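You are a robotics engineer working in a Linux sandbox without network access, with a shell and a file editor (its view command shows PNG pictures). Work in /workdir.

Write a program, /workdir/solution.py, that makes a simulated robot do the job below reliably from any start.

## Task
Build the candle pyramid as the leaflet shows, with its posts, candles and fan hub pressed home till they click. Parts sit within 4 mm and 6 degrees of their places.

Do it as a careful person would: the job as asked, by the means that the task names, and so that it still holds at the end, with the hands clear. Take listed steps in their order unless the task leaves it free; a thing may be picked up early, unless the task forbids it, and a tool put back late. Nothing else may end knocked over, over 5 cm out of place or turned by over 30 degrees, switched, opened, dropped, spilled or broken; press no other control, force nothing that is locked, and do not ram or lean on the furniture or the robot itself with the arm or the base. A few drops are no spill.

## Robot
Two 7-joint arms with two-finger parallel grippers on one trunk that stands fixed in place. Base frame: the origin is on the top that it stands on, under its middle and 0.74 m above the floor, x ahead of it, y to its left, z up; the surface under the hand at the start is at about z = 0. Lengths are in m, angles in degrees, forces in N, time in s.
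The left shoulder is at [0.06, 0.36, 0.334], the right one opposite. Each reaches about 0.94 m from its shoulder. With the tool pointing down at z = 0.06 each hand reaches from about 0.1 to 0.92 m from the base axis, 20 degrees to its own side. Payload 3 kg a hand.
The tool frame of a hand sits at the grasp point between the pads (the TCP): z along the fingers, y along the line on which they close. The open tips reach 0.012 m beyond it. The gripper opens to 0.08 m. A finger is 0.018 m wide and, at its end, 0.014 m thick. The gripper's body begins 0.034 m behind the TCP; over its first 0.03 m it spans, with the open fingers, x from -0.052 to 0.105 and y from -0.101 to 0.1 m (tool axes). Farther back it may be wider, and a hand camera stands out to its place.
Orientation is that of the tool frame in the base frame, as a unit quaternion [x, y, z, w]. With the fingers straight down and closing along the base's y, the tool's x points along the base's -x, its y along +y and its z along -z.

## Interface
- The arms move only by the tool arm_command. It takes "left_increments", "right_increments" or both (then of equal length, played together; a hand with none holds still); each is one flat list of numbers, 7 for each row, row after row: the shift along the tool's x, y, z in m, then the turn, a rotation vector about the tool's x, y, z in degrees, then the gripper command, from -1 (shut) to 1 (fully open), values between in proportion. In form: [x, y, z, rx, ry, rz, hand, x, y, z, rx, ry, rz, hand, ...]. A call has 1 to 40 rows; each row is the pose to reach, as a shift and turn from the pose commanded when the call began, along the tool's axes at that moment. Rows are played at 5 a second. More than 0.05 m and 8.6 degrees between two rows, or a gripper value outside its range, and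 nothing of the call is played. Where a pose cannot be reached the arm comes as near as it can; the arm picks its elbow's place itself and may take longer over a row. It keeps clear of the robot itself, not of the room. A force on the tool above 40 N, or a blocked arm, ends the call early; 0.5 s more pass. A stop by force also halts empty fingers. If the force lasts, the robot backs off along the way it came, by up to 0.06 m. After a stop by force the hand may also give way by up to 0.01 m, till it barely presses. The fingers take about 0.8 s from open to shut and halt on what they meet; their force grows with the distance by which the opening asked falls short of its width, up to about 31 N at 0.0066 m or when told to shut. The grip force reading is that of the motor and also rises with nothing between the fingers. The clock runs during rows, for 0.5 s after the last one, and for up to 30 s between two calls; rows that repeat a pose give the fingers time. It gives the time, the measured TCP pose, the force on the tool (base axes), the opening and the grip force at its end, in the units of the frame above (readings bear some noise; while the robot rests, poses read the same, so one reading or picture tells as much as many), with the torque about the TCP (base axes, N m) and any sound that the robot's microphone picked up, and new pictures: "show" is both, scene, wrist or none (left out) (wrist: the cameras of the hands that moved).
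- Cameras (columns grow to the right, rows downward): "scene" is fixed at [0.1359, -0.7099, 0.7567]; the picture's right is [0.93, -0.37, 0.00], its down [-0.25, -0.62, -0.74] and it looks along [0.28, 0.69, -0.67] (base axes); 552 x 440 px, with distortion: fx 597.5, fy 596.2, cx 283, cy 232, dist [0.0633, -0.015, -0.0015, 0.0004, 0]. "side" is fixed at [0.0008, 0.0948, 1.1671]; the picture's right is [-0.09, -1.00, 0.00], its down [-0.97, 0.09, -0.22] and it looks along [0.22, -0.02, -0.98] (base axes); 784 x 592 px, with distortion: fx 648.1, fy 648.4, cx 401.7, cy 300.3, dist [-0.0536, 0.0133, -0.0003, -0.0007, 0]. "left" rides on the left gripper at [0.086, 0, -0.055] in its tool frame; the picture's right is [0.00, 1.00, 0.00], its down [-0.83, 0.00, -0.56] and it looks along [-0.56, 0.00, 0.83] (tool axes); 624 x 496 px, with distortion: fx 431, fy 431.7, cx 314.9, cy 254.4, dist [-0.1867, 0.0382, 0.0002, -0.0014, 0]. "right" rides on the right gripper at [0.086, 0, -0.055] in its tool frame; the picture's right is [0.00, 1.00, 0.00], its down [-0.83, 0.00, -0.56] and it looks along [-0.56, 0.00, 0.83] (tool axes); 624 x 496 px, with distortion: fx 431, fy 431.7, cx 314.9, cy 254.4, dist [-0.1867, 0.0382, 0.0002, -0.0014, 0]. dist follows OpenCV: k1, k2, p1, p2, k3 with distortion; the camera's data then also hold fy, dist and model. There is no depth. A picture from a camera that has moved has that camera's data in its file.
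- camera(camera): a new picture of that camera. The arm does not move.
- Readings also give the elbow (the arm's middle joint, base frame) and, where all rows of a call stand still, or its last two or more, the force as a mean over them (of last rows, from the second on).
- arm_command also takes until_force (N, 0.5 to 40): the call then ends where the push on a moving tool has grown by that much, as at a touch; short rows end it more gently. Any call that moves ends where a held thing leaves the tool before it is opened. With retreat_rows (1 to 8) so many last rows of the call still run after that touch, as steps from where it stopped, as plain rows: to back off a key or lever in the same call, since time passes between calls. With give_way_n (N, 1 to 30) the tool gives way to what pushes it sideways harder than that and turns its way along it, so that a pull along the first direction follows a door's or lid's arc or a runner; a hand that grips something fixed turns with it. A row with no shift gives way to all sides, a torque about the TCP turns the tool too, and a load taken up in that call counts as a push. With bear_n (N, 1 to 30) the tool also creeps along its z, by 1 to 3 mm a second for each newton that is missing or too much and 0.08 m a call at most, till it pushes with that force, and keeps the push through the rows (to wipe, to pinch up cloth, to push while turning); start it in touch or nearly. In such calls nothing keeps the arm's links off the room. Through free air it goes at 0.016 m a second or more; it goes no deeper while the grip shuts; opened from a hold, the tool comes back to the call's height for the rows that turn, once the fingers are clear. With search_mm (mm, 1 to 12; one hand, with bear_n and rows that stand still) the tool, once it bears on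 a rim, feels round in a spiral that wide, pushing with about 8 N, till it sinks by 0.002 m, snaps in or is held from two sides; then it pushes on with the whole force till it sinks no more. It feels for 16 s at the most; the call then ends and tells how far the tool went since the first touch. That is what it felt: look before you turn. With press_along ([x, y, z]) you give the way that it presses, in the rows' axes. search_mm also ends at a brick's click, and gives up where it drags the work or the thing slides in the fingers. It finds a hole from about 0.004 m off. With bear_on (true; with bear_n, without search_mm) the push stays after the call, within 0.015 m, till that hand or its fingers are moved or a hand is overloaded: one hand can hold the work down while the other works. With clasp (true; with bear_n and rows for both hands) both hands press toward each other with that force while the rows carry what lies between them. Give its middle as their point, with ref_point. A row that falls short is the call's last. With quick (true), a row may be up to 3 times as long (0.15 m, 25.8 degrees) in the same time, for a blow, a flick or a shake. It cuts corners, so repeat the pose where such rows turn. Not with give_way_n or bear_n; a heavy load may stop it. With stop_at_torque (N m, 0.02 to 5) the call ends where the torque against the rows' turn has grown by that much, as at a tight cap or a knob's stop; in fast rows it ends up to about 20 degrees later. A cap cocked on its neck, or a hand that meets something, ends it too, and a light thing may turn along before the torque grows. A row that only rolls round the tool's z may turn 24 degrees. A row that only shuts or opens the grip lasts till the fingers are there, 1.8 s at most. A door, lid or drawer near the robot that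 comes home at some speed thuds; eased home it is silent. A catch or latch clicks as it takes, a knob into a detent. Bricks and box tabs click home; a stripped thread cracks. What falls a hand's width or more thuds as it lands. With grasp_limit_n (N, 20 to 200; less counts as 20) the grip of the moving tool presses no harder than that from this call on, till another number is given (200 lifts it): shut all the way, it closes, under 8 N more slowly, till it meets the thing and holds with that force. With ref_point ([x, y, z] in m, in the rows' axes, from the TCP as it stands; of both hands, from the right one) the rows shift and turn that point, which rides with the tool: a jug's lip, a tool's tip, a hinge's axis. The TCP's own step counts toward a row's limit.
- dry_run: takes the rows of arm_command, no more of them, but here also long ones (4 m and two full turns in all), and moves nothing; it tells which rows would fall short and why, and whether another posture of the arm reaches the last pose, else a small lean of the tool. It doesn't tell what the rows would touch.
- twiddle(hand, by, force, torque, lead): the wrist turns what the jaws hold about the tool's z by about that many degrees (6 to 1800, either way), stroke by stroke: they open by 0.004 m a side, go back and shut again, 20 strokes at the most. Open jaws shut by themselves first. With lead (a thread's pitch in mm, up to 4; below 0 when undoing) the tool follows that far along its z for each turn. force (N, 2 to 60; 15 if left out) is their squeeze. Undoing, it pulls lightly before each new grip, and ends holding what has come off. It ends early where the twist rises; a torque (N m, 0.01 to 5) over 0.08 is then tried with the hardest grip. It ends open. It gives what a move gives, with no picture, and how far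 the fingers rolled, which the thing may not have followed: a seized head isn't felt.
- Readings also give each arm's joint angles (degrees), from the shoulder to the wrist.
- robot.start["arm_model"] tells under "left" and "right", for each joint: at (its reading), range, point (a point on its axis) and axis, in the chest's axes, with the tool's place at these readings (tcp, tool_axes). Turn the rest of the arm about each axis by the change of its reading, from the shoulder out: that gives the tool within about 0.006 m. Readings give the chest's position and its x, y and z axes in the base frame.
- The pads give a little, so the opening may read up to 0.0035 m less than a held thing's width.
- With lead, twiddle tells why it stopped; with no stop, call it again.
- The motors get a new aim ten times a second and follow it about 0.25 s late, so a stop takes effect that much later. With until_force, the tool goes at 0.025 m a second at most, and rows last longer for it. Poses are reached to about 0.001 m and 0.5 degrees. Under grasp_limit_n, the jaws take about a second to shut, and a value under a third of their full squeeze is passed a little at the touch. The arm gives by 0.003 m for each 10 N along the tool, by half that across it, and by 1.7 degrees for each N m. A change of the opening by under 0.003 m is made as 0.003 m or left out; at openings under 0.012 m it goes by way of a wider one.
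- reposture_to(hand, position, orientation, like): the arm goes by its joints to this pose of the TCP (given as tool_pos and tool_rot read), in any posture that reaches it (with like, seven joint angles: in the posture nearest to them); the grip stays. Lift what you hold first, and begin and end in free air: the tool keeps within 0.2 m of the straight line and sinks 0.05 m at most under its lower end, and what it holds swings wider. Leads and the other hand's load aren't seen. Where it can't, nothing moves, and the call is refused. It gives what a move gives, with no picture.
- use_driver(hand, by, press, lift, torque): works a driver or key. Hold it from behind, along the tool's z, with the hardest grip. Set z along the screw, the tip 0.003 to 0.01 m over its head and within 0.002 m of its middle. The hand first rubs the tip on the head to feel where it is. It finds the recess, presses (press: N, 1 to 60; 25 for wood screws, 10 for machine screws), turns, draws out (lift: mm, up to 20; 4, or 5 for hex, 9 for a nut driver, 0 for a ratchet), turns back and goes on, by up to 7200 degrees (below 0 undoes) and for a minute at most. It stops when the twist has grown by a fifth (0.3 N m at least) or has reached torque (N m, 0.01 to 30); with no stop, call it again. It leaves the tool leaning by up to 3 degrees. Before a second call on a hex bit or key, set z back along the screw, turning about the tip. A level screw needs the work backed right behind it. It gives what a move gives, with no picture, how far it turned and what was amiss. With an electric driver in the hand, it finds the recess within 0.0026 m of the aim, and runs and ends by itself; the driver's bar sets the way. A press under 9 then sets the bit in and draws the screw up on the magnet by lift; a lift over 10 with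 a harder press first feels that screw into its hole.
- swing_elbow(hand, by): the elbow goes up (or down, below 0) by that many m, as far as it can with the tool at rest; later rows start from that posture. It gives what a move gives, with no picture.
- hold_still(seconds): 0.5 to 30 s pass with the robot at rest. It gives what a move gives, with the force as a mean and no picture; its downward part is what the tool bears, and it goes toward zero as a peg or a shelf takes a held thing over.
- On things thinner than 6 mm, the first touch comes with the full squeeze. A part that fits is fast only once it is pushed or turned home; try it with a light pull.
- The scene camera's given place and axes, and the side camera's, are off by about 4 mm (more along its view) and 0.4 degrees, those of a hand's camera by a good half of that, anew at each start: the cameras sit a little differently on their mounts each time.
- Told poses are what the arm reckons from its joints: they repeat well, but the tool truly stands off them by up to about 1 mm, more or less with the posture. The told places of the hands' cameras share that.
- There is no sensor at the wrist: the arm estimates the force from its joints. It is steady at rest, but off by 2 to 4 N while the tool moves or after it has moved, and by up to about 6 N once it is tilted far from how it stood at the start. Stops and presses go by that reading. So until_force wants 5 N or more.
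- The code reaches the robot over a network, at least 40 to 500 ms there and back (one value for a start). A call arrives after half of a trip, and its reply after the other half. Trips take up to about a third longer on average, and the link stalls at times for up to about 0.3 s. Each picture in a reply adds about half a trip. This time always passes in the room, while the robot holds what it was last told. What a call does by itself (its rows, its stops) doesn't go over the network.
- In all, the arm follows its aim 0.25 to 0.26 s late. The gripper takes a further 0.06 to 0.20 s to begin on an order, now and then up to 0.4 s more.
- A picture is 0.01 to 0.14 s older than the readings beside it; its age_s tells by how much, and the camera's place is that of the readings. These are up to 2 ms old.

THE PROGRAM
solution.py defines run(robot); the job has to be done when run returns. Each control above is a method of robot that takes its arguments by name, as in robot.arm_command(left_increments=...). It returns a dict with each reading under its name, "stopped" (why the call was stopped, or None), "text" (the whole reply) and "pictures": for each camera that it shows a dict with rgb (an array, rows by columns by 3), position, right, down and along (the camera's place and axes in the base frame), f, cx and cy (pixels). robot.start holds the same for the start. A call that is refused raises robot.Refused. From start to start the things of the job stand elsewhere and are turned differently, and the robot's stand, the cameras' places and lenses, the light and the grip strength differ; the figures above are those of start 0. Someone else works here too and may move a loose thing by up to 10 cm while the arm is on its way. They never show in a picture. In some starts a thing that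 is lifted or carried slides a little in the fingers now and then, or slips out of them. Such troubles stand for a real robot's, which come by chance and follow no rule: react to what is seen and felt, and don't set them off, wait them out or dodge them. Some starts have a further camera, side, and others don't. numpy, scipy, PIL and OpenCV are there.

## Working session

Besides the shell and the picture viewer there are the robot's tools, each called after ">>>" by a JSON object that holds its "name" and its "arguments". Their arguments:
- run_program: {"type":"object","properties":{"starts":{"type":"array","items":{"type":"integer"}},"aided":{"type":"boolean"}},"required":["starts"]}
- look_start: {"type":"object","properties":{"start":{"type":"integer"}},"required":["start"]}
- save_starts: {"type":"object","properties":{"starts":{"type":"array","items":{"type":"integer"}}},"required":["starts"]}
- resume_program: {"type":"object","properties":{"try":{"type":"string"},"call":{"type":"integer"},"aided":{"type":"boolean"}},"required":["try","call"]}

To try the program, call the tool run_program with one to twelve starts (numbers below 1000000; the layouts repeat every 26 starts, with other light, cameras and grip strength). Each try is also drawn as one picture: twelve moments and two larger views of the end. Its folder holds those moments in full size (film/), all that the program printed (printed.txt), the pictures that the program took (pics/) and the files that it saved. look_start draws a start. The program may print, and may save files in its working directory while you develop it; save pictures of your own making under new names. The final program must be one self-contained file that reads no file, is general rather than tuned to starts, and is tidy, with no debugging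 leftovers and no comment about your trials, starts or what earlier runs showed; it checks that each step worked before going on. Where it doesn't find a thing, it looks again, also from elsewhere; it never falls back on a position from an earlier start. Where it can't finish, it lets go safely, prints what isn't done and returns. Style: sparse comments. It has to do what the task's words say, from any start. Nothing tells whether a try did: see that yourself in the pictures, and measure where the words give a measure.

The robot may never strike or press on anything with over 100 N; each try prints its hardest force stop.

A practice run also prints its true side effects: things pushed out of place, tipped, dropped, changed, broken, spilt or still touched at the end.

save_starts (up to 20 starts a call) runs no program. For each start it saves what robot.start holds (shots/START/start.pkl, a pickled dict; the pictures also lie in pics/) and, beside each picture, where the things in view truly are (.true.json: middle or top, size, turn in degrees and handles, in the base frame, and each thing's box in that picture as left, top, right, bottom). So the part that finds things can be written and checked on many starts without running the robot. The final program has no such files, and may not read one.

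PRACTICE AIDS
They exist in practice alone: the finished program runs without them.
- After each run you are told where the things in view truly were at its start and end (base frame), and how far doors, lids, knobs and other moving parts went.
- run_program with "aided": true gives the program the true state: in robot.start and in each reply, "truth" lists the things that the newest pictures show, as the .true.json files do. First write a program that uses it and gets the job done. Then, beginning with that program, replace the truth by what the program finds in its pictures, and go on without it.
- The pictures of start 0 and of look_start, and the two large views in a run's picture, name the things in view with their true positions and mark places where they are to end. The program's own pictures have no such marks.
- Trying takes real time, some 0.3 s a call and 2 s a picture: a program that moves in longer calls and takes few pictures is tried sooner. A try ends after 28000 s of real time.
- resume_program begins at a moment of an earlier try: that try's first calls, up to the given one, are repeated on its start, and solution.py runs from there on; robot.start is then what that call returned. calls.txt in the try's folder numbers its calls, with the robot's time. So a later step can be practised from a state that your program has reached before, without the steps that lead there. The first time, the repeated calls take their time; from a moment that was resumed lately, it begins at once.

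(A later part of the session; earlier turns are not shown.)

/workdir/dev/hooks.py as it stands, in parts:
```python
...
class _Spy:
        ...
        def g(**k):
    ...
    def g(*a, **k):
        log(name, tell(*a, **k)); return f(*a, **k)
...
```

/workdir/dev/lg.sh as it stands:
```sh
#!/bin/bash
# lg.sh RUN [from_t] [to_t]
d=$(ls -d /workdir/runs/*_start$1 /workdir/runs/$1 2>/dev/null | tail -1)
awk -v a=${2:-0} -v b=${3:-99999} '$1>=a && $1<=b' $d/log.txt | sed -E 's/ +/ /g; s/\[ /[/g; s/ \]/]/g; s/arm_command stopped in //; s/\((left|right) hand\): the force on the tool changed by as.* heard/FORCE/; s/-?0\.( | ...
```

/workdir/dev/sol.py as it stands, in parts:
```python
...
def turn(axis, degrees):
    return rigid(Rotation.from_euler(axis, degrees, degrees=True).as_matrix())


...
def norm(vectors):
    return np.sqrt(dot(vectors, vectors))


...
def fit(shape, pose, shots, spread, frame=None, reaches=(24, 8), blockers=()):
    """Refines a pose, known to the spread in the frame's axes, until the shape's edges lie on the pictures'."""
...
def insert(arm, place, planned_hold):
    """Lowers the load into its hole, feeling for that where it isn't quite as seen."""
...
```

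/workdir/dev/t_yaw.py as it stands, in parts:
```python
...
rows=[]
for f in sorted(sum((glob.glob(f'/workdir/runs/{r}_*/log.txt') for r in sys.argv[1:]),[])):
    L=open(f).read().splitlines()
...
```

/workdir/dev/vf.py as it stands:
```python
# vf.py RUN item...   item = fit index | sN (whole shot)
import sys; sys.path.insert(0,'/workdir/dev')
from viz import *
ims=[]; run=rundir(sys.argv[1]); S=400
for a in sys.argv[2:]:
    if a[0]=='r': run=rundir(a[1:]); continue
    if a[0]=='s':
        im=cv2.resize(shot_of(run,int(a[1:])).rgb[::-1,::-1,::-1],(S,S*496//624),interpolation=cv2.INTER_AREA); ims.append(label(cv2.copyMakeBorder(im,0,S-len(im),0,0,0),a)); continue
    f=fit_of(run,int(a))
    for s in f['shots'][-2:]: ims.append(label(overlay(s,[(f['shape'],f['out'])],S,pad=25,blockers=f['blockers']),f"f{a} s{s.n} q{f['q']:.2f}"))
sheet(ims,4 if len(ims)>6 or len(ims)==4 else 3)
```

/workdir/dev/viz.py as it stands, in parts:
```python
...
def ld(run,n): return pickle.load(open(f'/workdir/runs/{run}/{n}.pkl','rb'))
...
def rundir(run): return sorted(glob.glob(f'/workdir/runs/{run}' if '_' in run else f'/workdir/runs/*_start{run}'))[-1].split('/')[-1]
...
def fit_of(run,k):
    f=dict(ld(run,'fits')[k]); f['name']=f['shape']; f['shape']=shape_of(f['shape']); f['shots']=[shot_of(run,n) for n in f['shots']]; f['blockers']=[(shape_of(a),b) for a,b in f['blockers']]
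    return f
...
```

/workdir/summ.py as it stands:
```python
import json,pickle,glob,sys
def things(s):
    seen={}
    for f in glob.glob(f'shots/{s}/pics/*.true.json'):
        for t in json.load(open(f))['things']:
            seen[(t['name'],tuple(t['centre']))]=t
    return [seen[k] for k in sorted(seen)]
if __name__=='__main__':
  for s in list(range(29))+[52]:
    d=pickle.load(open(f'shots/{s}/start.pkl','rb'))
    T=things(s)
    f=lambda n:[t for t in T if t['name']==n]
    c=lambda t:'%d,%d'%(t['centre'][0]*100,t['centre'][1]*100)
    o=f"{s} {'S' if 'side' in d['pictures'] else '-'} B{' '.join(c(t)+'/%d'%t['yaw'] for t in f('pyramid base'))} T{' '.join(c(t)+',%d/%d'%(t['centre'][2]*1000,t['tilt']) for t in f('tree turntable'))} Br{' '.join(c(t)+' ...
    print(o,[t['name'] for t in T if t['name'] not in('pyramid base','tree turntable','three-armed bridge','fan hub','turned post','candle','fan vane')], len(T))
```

View /workdir/v/m.png

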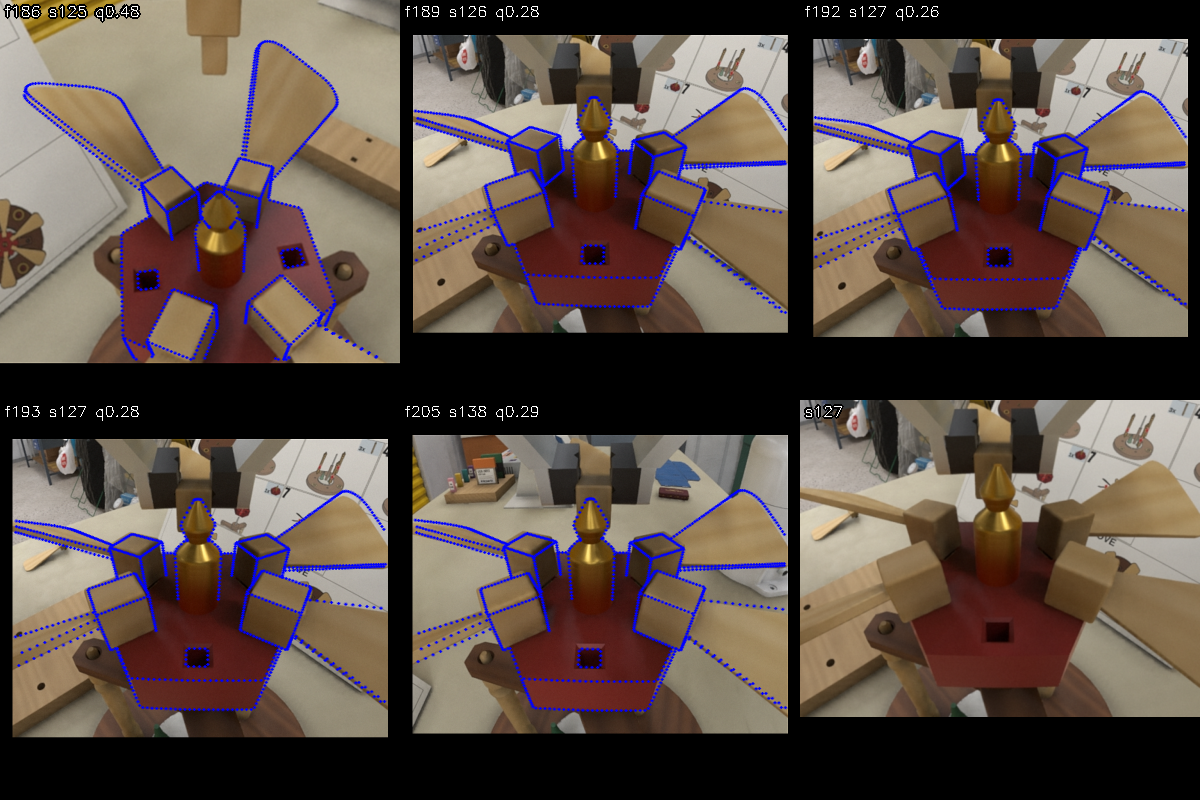

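```bash
cd /workdir; grep -A2 "<genexpr> hub.*REJECTED" runs/0{2[2-9],36}_*/log.txt | grep " hub " | sed -E 's/ +/ /g; s/runs\///; s/\/log.txt//; s/->.*//' | cut -c1-150 | head -90; sed -n 1,45p dev/t_all.py; cat dev/st.py
```

```text
025_start135: 996.2 c338 f121 <genexpr> hub [94] q0.19 REJECTED d [-0. 0.3 0.5 -0.2 0.2 0.1] 
025_start135: 996.2 c338 f122 <genexpr> hub [94] q0.21 REJECTED d [ 0.1 0.1 -0. -0.1 0.2 60. ] 
025_start135- 996.2 c338 f123 check_seat hub [94] q0.36 d [ 0.1 0.2 -0.2 0.2 -0.1 0.1] 
025_start145: 908.4 c345 f109 <genexpr> hub [99] q0.00 REJECTED d [ 0. 0. -0.2 0.4 -0.1 -0. ] 
025_start145: 908.4 c345 f110 <genexpr> hub [99] q0.00 REJECTED d [ 0. 0. -0.2 0.4 -0.1 -0. ] 
025_start145- 908.4 c345 f111 check_seat hub [99] q0.00 REJECTED d [ 0. 0. -0.2 0.4 -0.1 -0. ] 
025_start155: 886.3 c318 f105 <genexpr> hub [88] q0.07 REJECTED d [ 2.3 0.8 -0.6 -0.1 -0.3 -6. ] 
025_start155: 886.3 c318 f106 <genexpr> hub [88] q0.10 REJECTED d [ -1.3 -1.5 -0.8 -0.4 -0. 140.2] 
025_start155- 886.3 c318 f107 check_seat hub [88] q0.08 REJECTED d [-0.5 -1.5 -1.3 -0.2 -0.3 0.7] 
027_start177:1930.9 c769 f203 <genexpr> hub [209] q0.06 REJECTED d [ 1.5 1. 0.5 -0.2 0.1 3.1] 
027_start177-1930.9 c769 f204 <genexpr> hub [209] q0.44 d [ 1.6 1.3 -0.2 -0.7 -0.2 -134.1] 
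027_start177-1930.9 c769 f205 check_seat hub [209] q0.64 d [ 0. 0.1 0.2 0.1 0.3 -0.1] 
028_start196:1157.9 c430 f156 <genexpr> hub [122] q0.27 REJECTED d [ 0.1 -0.4 -0.1 -0.4 -0.2 0.4] 
028_start196-1157.9 c430 f157 <genexpr> hub [122] q0.36 d [-0. -0.1 -0.1 0.1 0.1 60.3] 
028_start196-1157.9 c430 f158 check_seat hub [122] q0.55 d [ 0.1 0.1 -0. 0.1 -0.1 -0.3] 
028_start196:1173.9 c434 f160 <genexpr> hub [123] q0.08 REJECTED d [ 0.2 -1.6 0.6 -0.1 -0.2 -2.8] 
028_start196-1173.9 c434 f161 <genexpr> hub [123] q0.29 d [ -0.5 -1.6 0.5 -0. -0.1 -28.1] 
028_start196-1173.9 c434 f162 check_seat hub [123] q0.65 d [-0.2 0.1 -0.3 0.2 0.2 -0.8] 
029_start219:1019.6 c416 f147 <genexpr> hub [111] q0.25 REJECTED d [ 0.3 -0.3 -0.2 -0.1 -0.1 0.1] 
029_start219-1019.6 c416 f148 <genexpr> hub [111] q0.32 d [ 0.3 -0. 0. 0.1 -0.2 118.3] 
029_start219-1019.6 c416 f149 check_seat hub [111] q0.41 d [-0.2 0.1 -0.1 0.2 0.2 1.7] 
029_start219:1033.8 c420 f151 <genexpr> hub [112] q0.03 REJECTED d [-1. 0.5 -0.1 -0. -0.2 -1.9] 
029_start219-1033.8 c420 f152 <genexpr> hub [112] q0.62 d [ -4.9 0.9 0.5 0. -0.4 -81.2] 
029_start219-1033.8 c420 f153 check_seat hub [112] q0.82 d [-0.2 -0.4 0.1 -0.1 0.1 0.7] 
029_start219:1046.8 c424 f155 <genexpr> hub [113] q0.17 REJECTED d [-1.2 -0.2 -0.7 -0.1 -0.2 3.1] 
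029_start219-1046.8 c424 f156 <genexpr> hub [113] q0.36 d [ -0.8 -0.1 -0.4 0. -0.3 -56.8] 
029_start219-1046.8 c424 f157 check_seat hub [113] q0.26 REJECTED d [-0. 0. 0. -0.2 0.2 -0.1] 
029_start219:1059.0 c428 f159 <genexpr> hub [114] q0.18 REJECTED d [-1.8 -2. -0.2 -0.2 -0.1 1. ] 
029_start219-1059.0 c428 f160 <genexpr> hub [114] q0.36 d [ -1.7 -1.8 0.3 -0.3 -0.1 -59. ] 
029_start219-1059.0 c428 f161 check_seat hub [114] q0.40 d [-0.3 0.3 -1.3 0. 0.3 -3.7] 
029_start219:1070.8 c432 f163 <genexpr> hub [115] q0.18 REJECTED d [-1.5 -0.1 0.3 -0.3 -0.1 0.6] 
029_start219-1070.8 c432 f164 <genexpr> hub [115] q0.50 d [ -5.1 -1.1 1.4 -0.4 -0.3 -60.7] 
029_start219-1070.8 c432 f165 check_seat hub [115] q0.65 d [-0.3 -0.2 0.7 0.3 0.1 -1.3] 
029_start219:1082.2 c436 f167 <genexpr> hub [116] q0.20 REJECTED d [-1. 3.1 -2. -0.4 0.1 4.4] 
029_start219-1082.2 c436 f168 <genexpr> hub [116] q0.48 d [ -1. 3.1 -1.8 -0.4 -0.1 -55.8] 
029_start219-1082.2 c436 f169 check_seat hub [116] q0.57 d [-0.1 0. 0.1 0.1 0.2 -0.4] 
029_start219:1171.4 c471 f180 <genexpr> hub [125] q0.18 REJECTED d [ 0.1 0.9 0.1 0. -0.1 0.8] 
029_start219-1171.4 c471 f181 <genexpr> hub [125] q0.60 d [ 0.2 0.2 -0.4 0.5 -0.3 -59.4] 
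029_start219-1171.4 c471 f182 check_seat hub [125] q0.65 d [-0.1 -0.2 0.4 -0.4 0.1 0.2] 
029_start233:1107.2 c423 f151 <genexpr> hub [119] q0.25 REJECTED d [ 0.3 -0.2 -0.5 -0.1 -0.2 -0. ] 
029_start233-1107.2 c423 f152 <genexpr> hub [119] q0.31 d [ 0.3 0.1 0.1 -0.1 0.1 119.9] 
029_start233-1107.2 c423 f153 check_seat hub [119] q0.53 d [-0. 0.1 0.1 0.1 -0.1 -0.1] 
029_start233:1123.6 c427 f155 <genexpr> hub [120] q0.09 REJECTED d [ 0.4 0.9 -0.9 -0.3 0. -3.5] 
029_start233-1123.6 c427 f156 <genexpr> hub [120] q0.47 d [ -0.2 2.2 -0.3 -0.1 -0.1 -80.8] 
029_start233-1123.6 c427 f157 check_seat hub [120] q0.83 d [-0. -0. 0. 0. -0.1 -0.3] 
029_start233:1140.1 c431 f159 <genexpr> hub [121] q0.21 REJECTED d [ 2.6 -0.9 0.8 -0.1 0.3 -6.1] 
029_start233-1140.1 c431 f160 <genexpr> hub [121] q0.34 d [ 2. 0.4 -0.6 -0.5 -0.2 -12.3] 
029_start233-1140.1 c431 f161 check_seat hub [121] q0.60 d [0.1 0.1 0.6 0.1 0.5 0.6] 
036_start241:1221.4 c470 f185 <genexpr> hub [125] q0.08 REJECTED d [-0.1 1.1 0.4 -0. 0. -1. ] 
036_start241-1221.4 c470 f186 <genexpr> hub [125] q0.48 d [ 0.6 1.2 1. -0.5 -0.4 100.2] 
036_start241-1221.4 c470 f187 check_seat hub [125] q0.73 d [-0. 0.1 0. 0.4 -0.2 0.1] 
036_start241:1240.1 c477 f192 <genexpr> hub [127] q0.26 REJECTED d [ 0.1 0.2 -0.3 0.1 -0.4 0.4] 
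036_start241-1240.1 c477 f193 <genexpr> hub [127] q0.28 d [ -0.1 0.2 0.1 0.4 -0. 179.2] 
036_start241-1240.1 c477 f194 check_seat hub [127] q0.64 d [-0.1 0. -0.1 0. 0.3 0.8] 
036_start241:1255.7 c481 f196 <genexpr> hub [128] q0.04 REJECTED d [ 1.2 0.7 -1.5 -0.1 -0.2 4.5] 
036_start241:1255.7 c481 f197 <genexpr> hub [128] q0.06 REJECTED d [ 0.6 2.6 -0.8 -0. -0.3 -58.1] 
036_start241-1255.7 c481 f198 check_seat hub [128] q0.03 REJECTED d [-0.8 0.8 -0.7 -0.1 -0.2 -0.1] 
from t_plan import *
def first_state(run):
    room=state(run,min(ld(run,'states')))
    for a in room.arms: setq(a,PARKED)
    T=truth(int(run.split('start')[1]))
    for t in room.all('vane'):
        if not t.seat and not t.lost:
            _,c,yaw,tilt=min((x for x in T if x[0]=='vane'),key=lambda x:norm(x[1]-t.middle))
            if tilt in(32,150):
                p=turn('z',bearing(t.pose[:,0]))@(resting('vane',10.8,-30) if tilt==32 else resting('vane',5.4,150)); t.pose=shift(*(t.middle-apply(p,t.shape.middle))[:2])@p
    room.things=[t for t in room.things if not t.lost]
    return room
def sim(room,name):
    t=time.time(); o=''
    for kind in PARTS:
        o+=' |'+kind[:2]
        while any(not x.done for x in room.all(kind)):
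            t1=time.time(); th,pl=((h,[]) if kind=='turntable' and (h:=hemmed_in(room)) else next_pair(room,kind)); b=th.middle; d=do(room,th,pl); o+=d
            if d.endswith('>'): o+=str((th.middle[:2]*100).round().astype(int))
            if os.environ.get("V"): print(th.kind,b.round(2),d,th.middle.round(2),"%.0fs"%(time.time()-t1),flush=True)
    print(name,'%.0fs'%(time.time()-t),o,flush=True)
if __name__=='__main__':
    for r in sys.argv[1:]:
        run=rundir(r); sim(first_state(run),'L%d %s'%(int(run.split('start')[1])%26,r))
import sys; sys.path.insert(0,'/workdir/dev')
from viz import *
class Fake:
    def __init__(s,st): s.start=pickle.load(open(f'/workdir/shots/{st%26}/start.pkl','rb'))
def state(run,call):
    S=ld(run,'states'); c=max(k for k in S if k<=call); st=S[c]
    room=Room(Fake(int(run.split('start')[1]))); room.floor=0; room.reply=dict(st['reply'])
    if os.path.exists(f'/workdir/runs/{run}/fence.pkl'): room.fence,room.bare=ld(run,'fence')
    room.things=[Thing(k,p,None,d,l,0,tr) for k,p,s,d,l,tr in st['things']]
    for t,row in zip(room.things,st['things']): t.seat=None if row[2] is None else room.things[row[2]]
    for a,(off,tab,aim,op,load,hold) in zip(room.arms,st['arms']):
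        a.lens.offset,a.lens.table,a.aim,a.opening,a.hold=off,tab,aim,op,hold; a.load=None if load is None else room.things[load]
    return room
def setq(arm,q):
    arm.room.reply[arm.hand+'_joint angles']=np.degrees(q); p=arm.chain.tool(q); arm.aim=p
    arm.room.reply[arm.hand+'_tool_pos']=p[:3,3]; arm.room.reply[arm.hand+'_tool_rot']=Rotation.from_matrix(p[:3,:3]).as_quat()
```

```bash
cd /workdir; python dev/vf.py 029_start219 147 148 151 152 r029_start233 151 152 155 156 r028_start196 156 157 160 161; bash dev/lg.sh 029_start219 1000 1085 | grep -v snap; echo; bash dev/lg.sh 029_start233 1090 1150| grep -v snap; echo; bash dev/lg.sh 028_start196 1140 1185| grep -v snap
```

```text
1000.5 c405 f142 hold vane [108] q0.70 d [0.2 0.4 1.8 0.4 -3. -0.2] -> pad [0.4 -0.1 0.3] pitch 2.9 roll -0.4 w 11.5
1000.5 c405 put PUT vane cost 0.9 [389.3 -11.1 207.7] [-93.9 0.2 0.2]
1000.5 c406 REFUSED reposture_to it found no way there; nothing moved [-20.2 -0.4 19.9 151.2 -50.9 18.7 8.2]
1008.6 c410 f143 hold vane [109] q0.62 d [-0.3 0.9 0.2 -0.2 0.3 0] -> pad [0.5 -0.1 0.1] pitch 2.6 roll -0.3 w 11.5
1012.9 c412 f144 <genexpr> hub [110] q0.63 d [-0.2 0.6 -0.4 0.1 0.1 -0.2] -> [390.4 11.7 189.4] [85.9 0 -0.1]
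1012.9 c412 f145 check_seat hub [110] q0.75 d [0 0 0 0 0 0.2] -> [390.3 11.7 189.4] [86. -0.1 -0.1]
1019.6 c416 f146 hold vane [111] q0.61 d [-0.5 0.8 -0.5 0 -0.1 0.2] -> pad [0.3 -0.1 0.2] pitch 2.7 roll -0.3 w 11.5
1019.6 c416 f147 <genexpr> hub [111] q0.25 REJECTED d [0.3 -0.3 -0.2 -0.1 -0.1 0.1] -> [390.7 12. 189.2] [86.1 -0.2 -0.2]
1019.6 c416 f148 <genexpr> hub [111] q0.32 d [0.3 0 0 0.1 -0.2 118.3] -> [390.4 12. 189.4] [-155.7 0 -0.2]
1019.6 c416 f149 check_seat hub [111] q0.41 d [-0.2 0.1 -0.1 0.2 0.2 1.7] -> [390.7 12. 189.3] [-153.9 0.2 0.1]
1019.6 c417 ! row 27 FORCE None F [0.4, -1.0, 2.4] z 0.2396
1032.0 c417 off [-3.5 0 18. -0.1 0.2 -7.1] F [0.4 -1. 2.4] w 11.5
1033.8 c420 f150 hold vane [112] q0.61 d [1.1 -0.2 -0.1 -0.3 -0.1 -0.1] -> pad [0.3 -0.3 0.4] pitch 2.8 roll -0.1 w 11.5
1033.8 c420 f151 <genexpr> hub [112] q0.03 REJECTED d [-1. 0.5 -0.1 0 -0.2 -1.9] -> [391.8 12. 189.2] [-155.8 -0.1 0]
1033.8 c420 f152 <genexpr> hub [112] q0.62 d [-4.9 0.9 0.5 0 -0.4 -81.2] -> [395.5 13.4 189.8] [124.8 -0.2 0.1]
1033.8 c420 f153 check_seat hub [112] q0.82 d [-0.2 -0.4 0.1 -0.1 0.1 0.7] -> [395.9 13.5 189.9] [125.5 0 0]
1033.8 c421 ! row 20 FORCE None F [-1.1, 2.4, 1.2] z 0.2405
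1045.3 c421 off [-3. 1.2 18.2 0 0.3 4.9] F [-1.1 2.4 1.2] w 11.5
1046.8 c424 f154 hold vane [113] q0.63 d [0.3 0.6 -0.3 0.3 -0.1 0] -> pad [0.4 -0.1 0.3] pitch 2.8 roll -0.4 w 11.5
1046.8 c424 f155 <genexpr> hub [113] q0.17 REJECTED d [-1.2 -0.2 -0.7 -0.1 -0.2 3.1] -> [396.8 12.6 189.3] [128.6 -0.2 -0.1]
1046.8 c424 f156 <genexpr> hub [113] q0.36 d [-0.8 -0.1 -0.4 0 -0.3 -56.8] -> [396.5 12.9 189.5] [68.7 -0.2 0.2]
1046.8 c424 f157 check_seat hub [113] q0.26 REJECTED d [0 0 0 -0.2 0.2 -0.1] -> [396.4 12.9 189.6] [68.6 0 0]
1046.8 c425 ! row 16 FORCE None F [1.1, 3.0, 1.9] z 0.2415
1057.4 c425 off [-0.9 1.8 19.8 0.5 0.6 0.2] F [1.1 3. 1.9] w 11.5
1059.0 c428 f158 hold vane [114] q0.61 d [-0.2 0.7 -0.3 -0.1 0.1 0] -> pad [0.4 -0.2 0.3] pitch 2.6 roll -0.3 w 11.5
1059.0 c428 f159 <genexpr> hub [114] q0.18 REJECTED d [-1.8 -2. -0.2 -0.2 -0.1 1.] -> [397.7 10.5 189.3] [69.7 -0.3 0]
1059.0 c428 f160 <genexpr> hub [114] q0.36 d [-1.7 -1.8 0.3 -0.3 -0.1 -59.] -> [397.6 10.7 189.9] [9.7 -0.2 0.1]
1059.0 c428 f161 check_seat hub [114] q0.40 d [-0.3 0.3 -1.3 0 0.3 -3.7] -> [397.2 10.9 188.5] [6. 0 0.1]
1059.0 c429 ! row 17 FORCE None F [4.8, -2.4, 1.1] z 0.241
1069.2 c429 off [-0.7 1.3 20.2 0.3 -0.2 -0.3] F [4.8 -2.4 1.1] w 11.5
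1070.8 c432 f162 hold vane [115] q0.65 d [-0.9 -0.2 -0.1 -0.1 0.3 0.2] -> pad [0.4 -0.1 0.3] pitch 2.3 roll -0.2 w 11.5
1070.8 c432 f163 <genexpr> hub [115] q0.18 REJECTED d [-1.5 -0.1 0.3 -0.3 -0.1 0.6] -> [395.7 10.6 188.9] [6.6 -0.1 -0.2]
1070.8 c432 f164 <genexpr> hub [115] q0.50 d [-5.1 -1.1 1.4 -0.4 -0.3 -60.7] -> [392.2 9.2 190] [-54.8 -0.3 -0.2]
1070.8 c432 f165 check_seat hub [115] q0.65 d [-0.3 -0.2 0.7 0.3 0.1 -1.3] -> [391.9 9.4 190.6] [-56. -0.2 0.1]
1070.8 c433 ! row 17 FORCE None F [2.5, -2.0, 4.0] z 0.2418
1080.6 c433 off [-0.9 0.8 19.1 0.2 0.6 0.1] F [2.5 -2. 4.] w 11.5
1082.2 c436 f166 hold vane [116] q0.72 d [-0.5 -0.5 -0.1 -0.1 0.3 0.1] -> pad [0.4 -0.1 0.2] pitch 2.1 roll -0.0 w 11.5
1082.2 c436 f167 <genexpr> hub [116] q0.20 REJECTED d [-1. 3.1 -2. -0.4 0.1 4.4] -> [393.9 11.9 188.6] [-51.6 -0.1 -0.3]
1082.2 c436 f168 <genexpr> hub [116] q0.48 d [-1. 3.1 -1.8 -0.4 -0.1 -55.8] -> [394. 11.9 188.8] [-111.8 -0.3 -0.1]
1082.2 c436 f169 check_seat hub [116] q0.57 d [-0.1 0 0.1 0.1 0.2 -0.4] -> [394. 12. 188.9] [-112.2 -0.1 0]
1082.2 c437 ! row 1 FORCE None F [3.4, -3.4, 2.6] z 0.2418

1096.8 c418 f148 <genexpr> hub [118] q0.56 d [-0.4 -0.9 0.2 0.1 0 -0.2] -> [518.3 68.6 189.8] [27.1 0.2 0]
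1096.8 c418 f149 check_seat hub [118] q0.67 d [-0.1 0 -0.2 -0.1 -0.1 0.2] -> [518.2 68.5 189.6] [27.2 0.1 0]
1107.2 c423 f150 hold vane [119] q0.56 d [-0.4 0.1 0.1 -0.4 0.2 0] -> pad [0.7 0 5.2] pitch 3.0 roll -0.8 w 11.5
1107.2 c423 f151 <genexpr> hub [119] q0.25 REJECTED d [0.3 -0.2 -0.5 -0.1 -0.2 0] -> [518.6 68.5 189.1] [27.2 -0.1 -0.1]
1107.2 c423 f152 <genexpr> hub [119] q0.31 d [0.3 0.1 0.1 -0.1 0.1 119.9] -> [518.4 68.8 189.7] [147.2 0.1 0.1]
1107.2 c423 f153 check_seat hub [119] q0.53 d [0 0.1 0.1 0.1 -0.1 -0.1] -> [518.4 68.7 189.8] [147.1 0 0.3]
1107.2 c424 ! row 18 FORCE None F [-1.7, -0.6, -2.0] z 0.2444
1120.3 c424 off [-14.5 -6.5 17.3 -0.4 0.1 -46.] F [-1.7 -0.6 -2.] w 11.5
1123.6 c427 f154 hold vane [120] q0.55 d [-0.1 0.1 -0.4 -0.6 0.3 0] -> pad [0.6 -0.2 5.3] pitch 2.7 roll -0.1 w 11.5
1123.6 c427 f155 <genexpr> hub [120] q0.09 REJECTED d [0.4 0.9 -0.9 -0.3 0 -3.5] -> [517.5 68.1 188.9] [143.5 0 -0.1]
1123.6 c427 f156 <genexpr> hub [120] q0.47 d [-0.2 2.2 -0.3 -0.1 -0.1 -80.8] -> [517.3 66.7 189.5] [66.3 0.1 0.1]
1123.6 c427 f157 check_seat hub [120] q0.83 d [0 0 0 0 -0.1 -0.3] -> [517.3 66.6 189.5] [66.1 0 0.1]
1123.6 c428 ! row 26 FORCE None F [0.6, -0.1, -0.8] z 0.2389
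1138.0 c428 off [-0.9 -0.2 12. -0.2 0.1 0.4] F [0.6 -0.1 -0.8] w 11.5
1140.1 c431 f158 hold vane [121] q0.57 d [0 0.3 0.4 0 0.2 0.2] -> pad [0.7 -0.1 5.1] pitch 2.6 roll -0.1 w 11.5
1140.1 c431 f159 <genexpr> hub [121] q0.21 REJECTED d [2.6 -0.9 0.8 -0.1 0.3 -6.1] -> [519.2 68.7 190.3] [59.9 0.3 0]
1140.1 c431 f160 <genexpr> hub [121] q0.34 d [2. 0.4 -0.6 -0.5 -0.2 -12.3] -> [517.7 68.6 189.] [53.8 -0.2 -0.4]
1140.1 c431 f161 check_seat hub [121] q0.60 d [0.1 0.1 0.6 0.1 0.5 0.6] -> [517.7 68.7 189.6] [54.3 0.3 -0.3]

1144.2 c424 f151 hold vane [120] q0.61 d [0.2 0.4 -1.5 -0.6 -2.6 -0.3] -> pad [0 0.2 3.8] pitch 12.4 roll -0.7 w 11.5
1144.2 c424 put PUT vane cost 0.7 [359.7 -5.1 207.2] [-58.9 -0.1 0.1]
1151.6 c427 f152 hold vane [121] q0.61 d [-0.5 0.6 -0.1 0.4 -0.2 0] -> pad [0 0.2 3.8] pitch 12.2 roll -0.3 w 11.5
1151.6 c427 f153 <genexpr> hub [121] q0.39 d [-0.7 -1.7 0.6 -0.1 -0.6 0.2] -> [349.7 14.8 189.8] [121.3 -0.5 -0.2]
1151.6 c427 f154 check_seat hub [121] q0.69 d [-0.1 0.1 0 0.1 0.6 -0.4] -> [349.6 14.7 189.8] [120.9 0.1 -0.1]
1157.9 c430 f155 hold vane [122] q0.63 d [0.2 0.5 -0.2 0.2 -0.3 0.2] -> pad [-0.4 0.2 4.1] pitch 12.0 roll -0.1 w 11.5
1157.9 c430 f156 <genexpr> hub [122] q0.27 REJECTED d [0.1 -0.4 -0.1 -0.4 -0.2 0.4] -> [349.9 15. 189.7] [121.3 -0.1 -0.5]
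1157.9 c430 f157 <genexpr> hub [122] q0.36 d [0 -0.1 -0.1 0.1 0.1 60.3] -> [349.8 14.8 189.6] [-178.8 0.1 0.2]
1157.9 c430 f158 check_seat hub [122] q0.55 d [0.1 0.1 0 0.1 -0.1 -0.3] -> [349.7 14.7 189.6] [-179.1 0.1 0.3]
1157.9 c431 ! row 20 FORCE None F [-0.3, 0.5, 2.3] z 0.2383
1171.8 c431 off [-0.1 -1.5 12.7 0 -0.2 -0.3] F [-0.3 0.5 2.3] w 11.5
1173.9 c434 f159 hold vane [123] q0.62 d [-0.4 0.3 -0.4 0.2 0 -0.1] -> pad [-0.2 0.2 4.] pitch 12.1 roll 0.1 w 11.5
1173.9 c434 f160 <genexpr> hub [123] q0.08 REJECTED d [0.2 -1.6 0.6 -0.1 -0.2 -2.8] -> [349.4 16.3 190.2] [178.1 -0.1 0.2]
1173.9 c434 f161 <genexpr> hub [123] q0.29 d [-0.5 -1.6 0.5 0 -0.1 -28.1] -> [350.2 16.3 190.1] [152.8 0.1 0.2]
1173.9 c434 f162 check_seat hub [123] q0.65 d [-0.2 0.1 -0.3 0.2 0.2 -0.8] -> [350.2 16.1 189.8] [152. 0.3 0.4]
```

View /workdir/v/m.png

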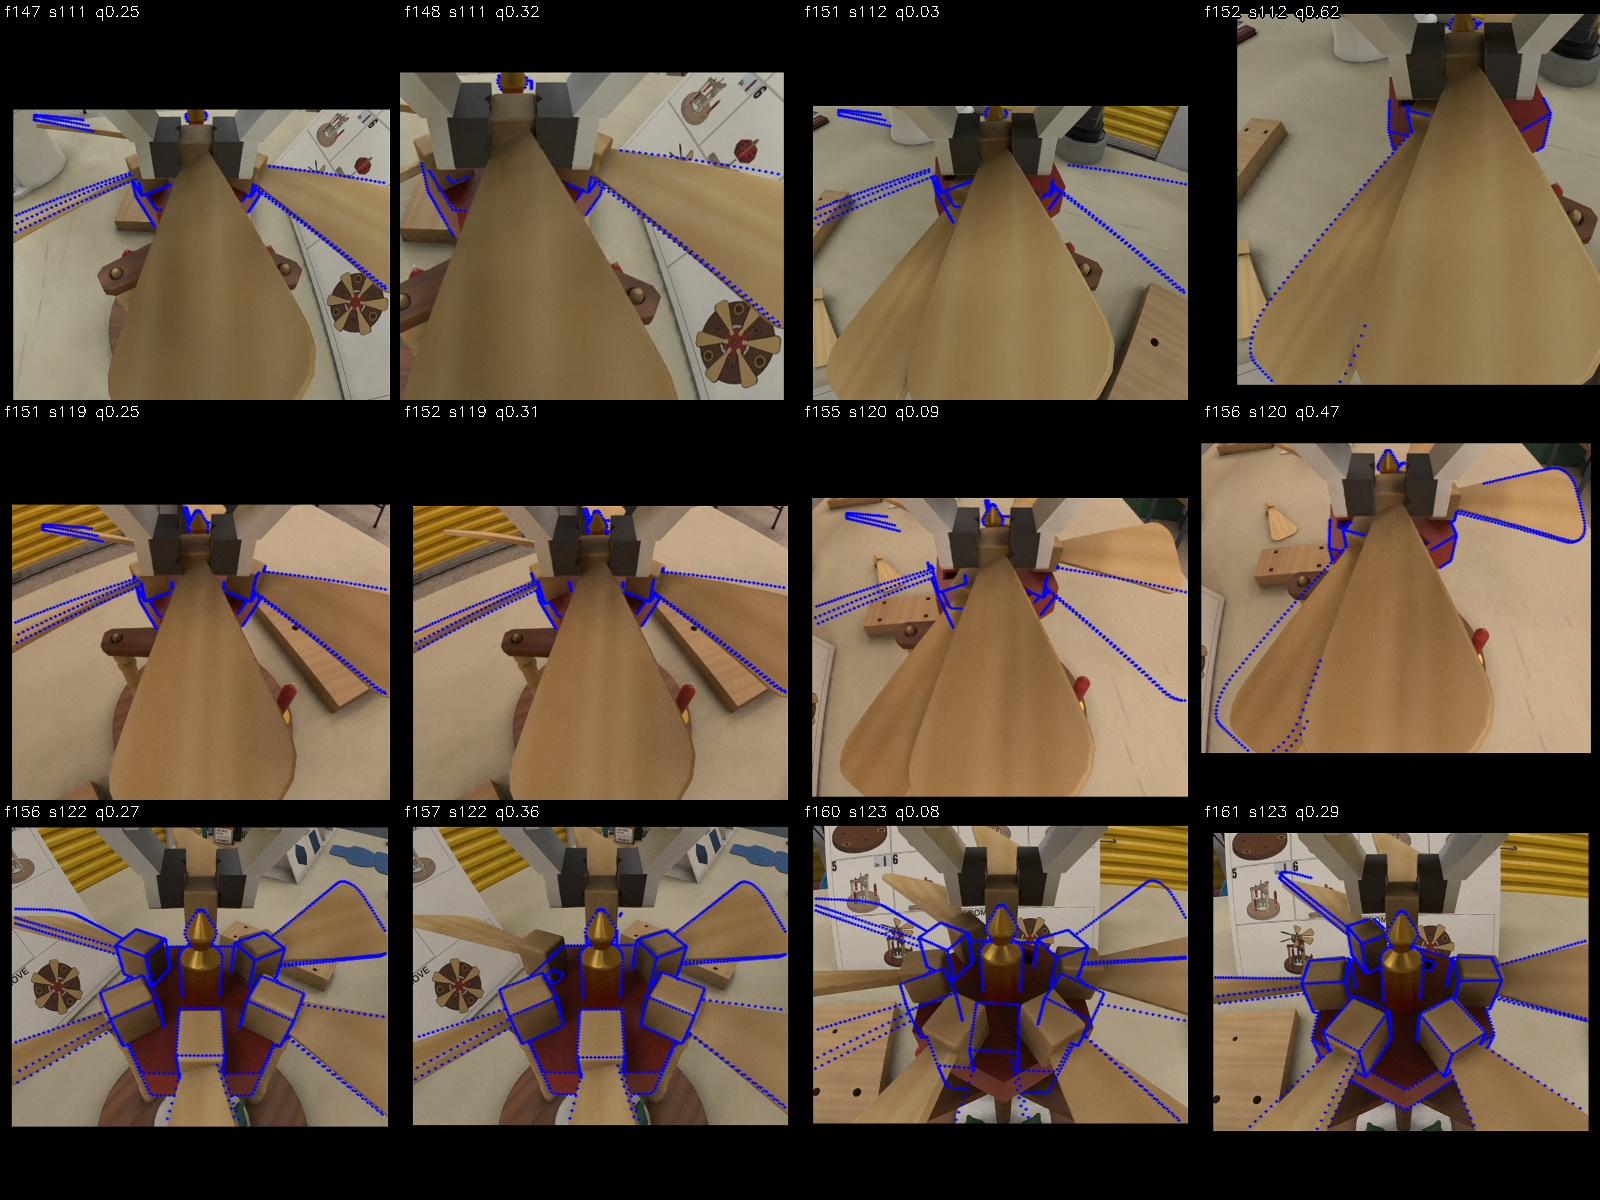

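```bash
cd /workdir; grep -n "def fit_of" -A12 dev/viz.py; cat > dev/t_spin.py <<'E'
import sys,time; sys.path.insert(0,'/workdir/dev')
from viz import *
for r in sys.argv[1:]:
    run=rundir(r); F=ld(run,'fits'); last=None
    for i,f in enumerate(F):
        if f['who']=='<genexpr>' and f['kind']=='hub' and f['shots']!=last and f['q']>0.22:
            last=f['shots']; g=fit_of(run,i)
            n=len(f['shape'])-1 if isinstance(f['shape'],list) else 0
            if n==0: continue
            t=time.time()
            R=[fit(g['shape'],g['pose']@turn('z',y),g['shots'],g['spread'],g['frame'],g['reaches'],g['blockers']) for y in range(0,360,60)]
            print(r,i,'n',n,'d %.3f'%norm(g['shots'][0].eye-g['pose'][:3,3]),len(last),'q',*['%.2f'%x.quality for x in R],'e',*['%.0f'%x.evidence for x in R],'%.1fs'%(time.time()-t),flush=True)
        elif f['who']=='<genexpr>': last=f['shots']
E
export OMP_NUM_THREADS=1 OPENBLAS_NUM_THREADS=1
(timeout 420 python dev/t_spin.py 036_start241 029_start233 028_start196 029_start216 029_start210 029_start224 > /tmp/sp1.txt 2>&1 &
timeout 420 python dev/t_spin.py 036_start237 036_start243 029_start219 029_start218 029_start226 029_start231 > /tmp/sp2.txt 2>&1; wait); cat /tmp/sp?.txt | wc -l; head -20 /tmp/sp1.txt
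```

```text
44:def fit_of(run,k):
45-    f=dict(ld(run,'fits')[k]); f['name']=f['shape']; f['shape']=shape_of(f['shape']); f['shots']=[shot_of(run,n) for n in f['shots']]; f['blockers']=[(shape_of(a),b) for a,b in f['blockers']]
46-    return f
47-def refit(f,**k):
48-    a=dict(shape=f['shape'],pose=f['pose'],shots=f['shots'],spread=f['spread'],frame=f['frame'],reaches=f['reaches'],blockers=f['blockers']); a.update(k); return fit(**a)
49-def label(im,t): cv2.putText(im,t,(4,16),0,.5,(0,0,0),3); cv2.putText(im,t,(4,16),0,.5,(255,255,255),1); return im
254
036_start241 92 n 1 d 0.193 1 q 0.65 0.41 0.40 0.49 0.42 0.41 e 170 72 69 102 73 75 1.0s
036_start241 99 n 1 d 0.199 1 q 0.49 0.13 0.56 0.17 0.21 0.62 e 41 -23 18 -14 -8 19 0.7s
036_start241 102 n 1 d 0.160 1 q 0.50 0.36 0.44 0.39 0.27 0.54 e 52 23 32 26 4 39 0.8s
036_start241 105 n 1 d 0.160 1 q 0.48 0.34 0.41 0.37 0.26 0.50 e 48 19 27 22 2 34 0.7s
036_start241 108 n 1 d 0.159 1 q 0.47 0.35 0.42 0.37 0.26 0.51 e 47 21 28 23 1 35 0.8s
036_start241 111 n 1 d 0.160 1 q 0.48 0.36 0.44 0.38 0.27 0.53 e 47 23 32 24 5 38 1.0s
036_start241 114 n 1 d 0.159 1 q 0.46 0.35 0.42 0.37 0.25 0.51 e 45 20 29 23 0 35 0.6s
036_start241 117 n 1 d 0.159 1 q 0.48 0.35 0.42 0.37 0.27 0.51 e 49 22 30 24 4 37 0.8s
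036_start241 120 n 1 d 0.159 1 q 0.47 0.34 0.43 0.37 0.25 0.51 e 47 20 30 23 1 35 0.7s
036_start241 123 n 1 d 0.160 1 q 0.49 0.37 0.43 0.37 0.28 0.52 e 50 24 31 24 6 38 0.7s
036_start241 126 n 1 d 0.159 1 q 0.48 0.36 0.42 0.37 0.27 0.52 e 49 22 30 24 4 38 0.6s
036_start241 129 n 1 d 0.159 1 q 0.46 0.33 0.40 0.34 0.26 0.49 e 42 16 24 17 1 31 0.6s
036_start241 132 n 1 d 0.159 1 q 0.49 0.36 0.41 0.38 0.27 0.52 e 48 22 28 24 5 36 0.6s
036_start241 135 n 1 d 0.200 1 q 0.58 0.18 0.20 0.70 0.28 0.22 e 25 -12 -11 29 5 -7 0.7s
036_start241 138 n 1 d 0.160 1 q 0.59 0.46 0.35 0.64 0.34 0.45 e 60 43 22 55 18 41 0.7s
036_start241 141 n 1 d 0.159 1 q 0.59 0.47 0.35 0.66 0.34 0.46 e 58 42 22 56 19 42 0.9s
036_start241 143 n 2 d 0.198 1 q 0.59 0.27 0.27 0.61 0.28 0.27 e 176 14 12 188 15 10 1.2s
036_start241 152 n 2 d 0.196 1 q 0.42 0.07 0.45 0.41 0.07 0.45 e 46 -59 10 44 -58 9 1.2s
036_start241 155 n 2 d 0.155 1 q 0.38 0.22 0.45 0.38 0.22 0.44 e 28 -7 24 28 -8 23 0.8s
036_start241 157 n 3 d 0.194 1 q 0.43 0.19 0.32 0.33 0.19 0.32 e 123 -43 46 56 -40 46 1.3s
```

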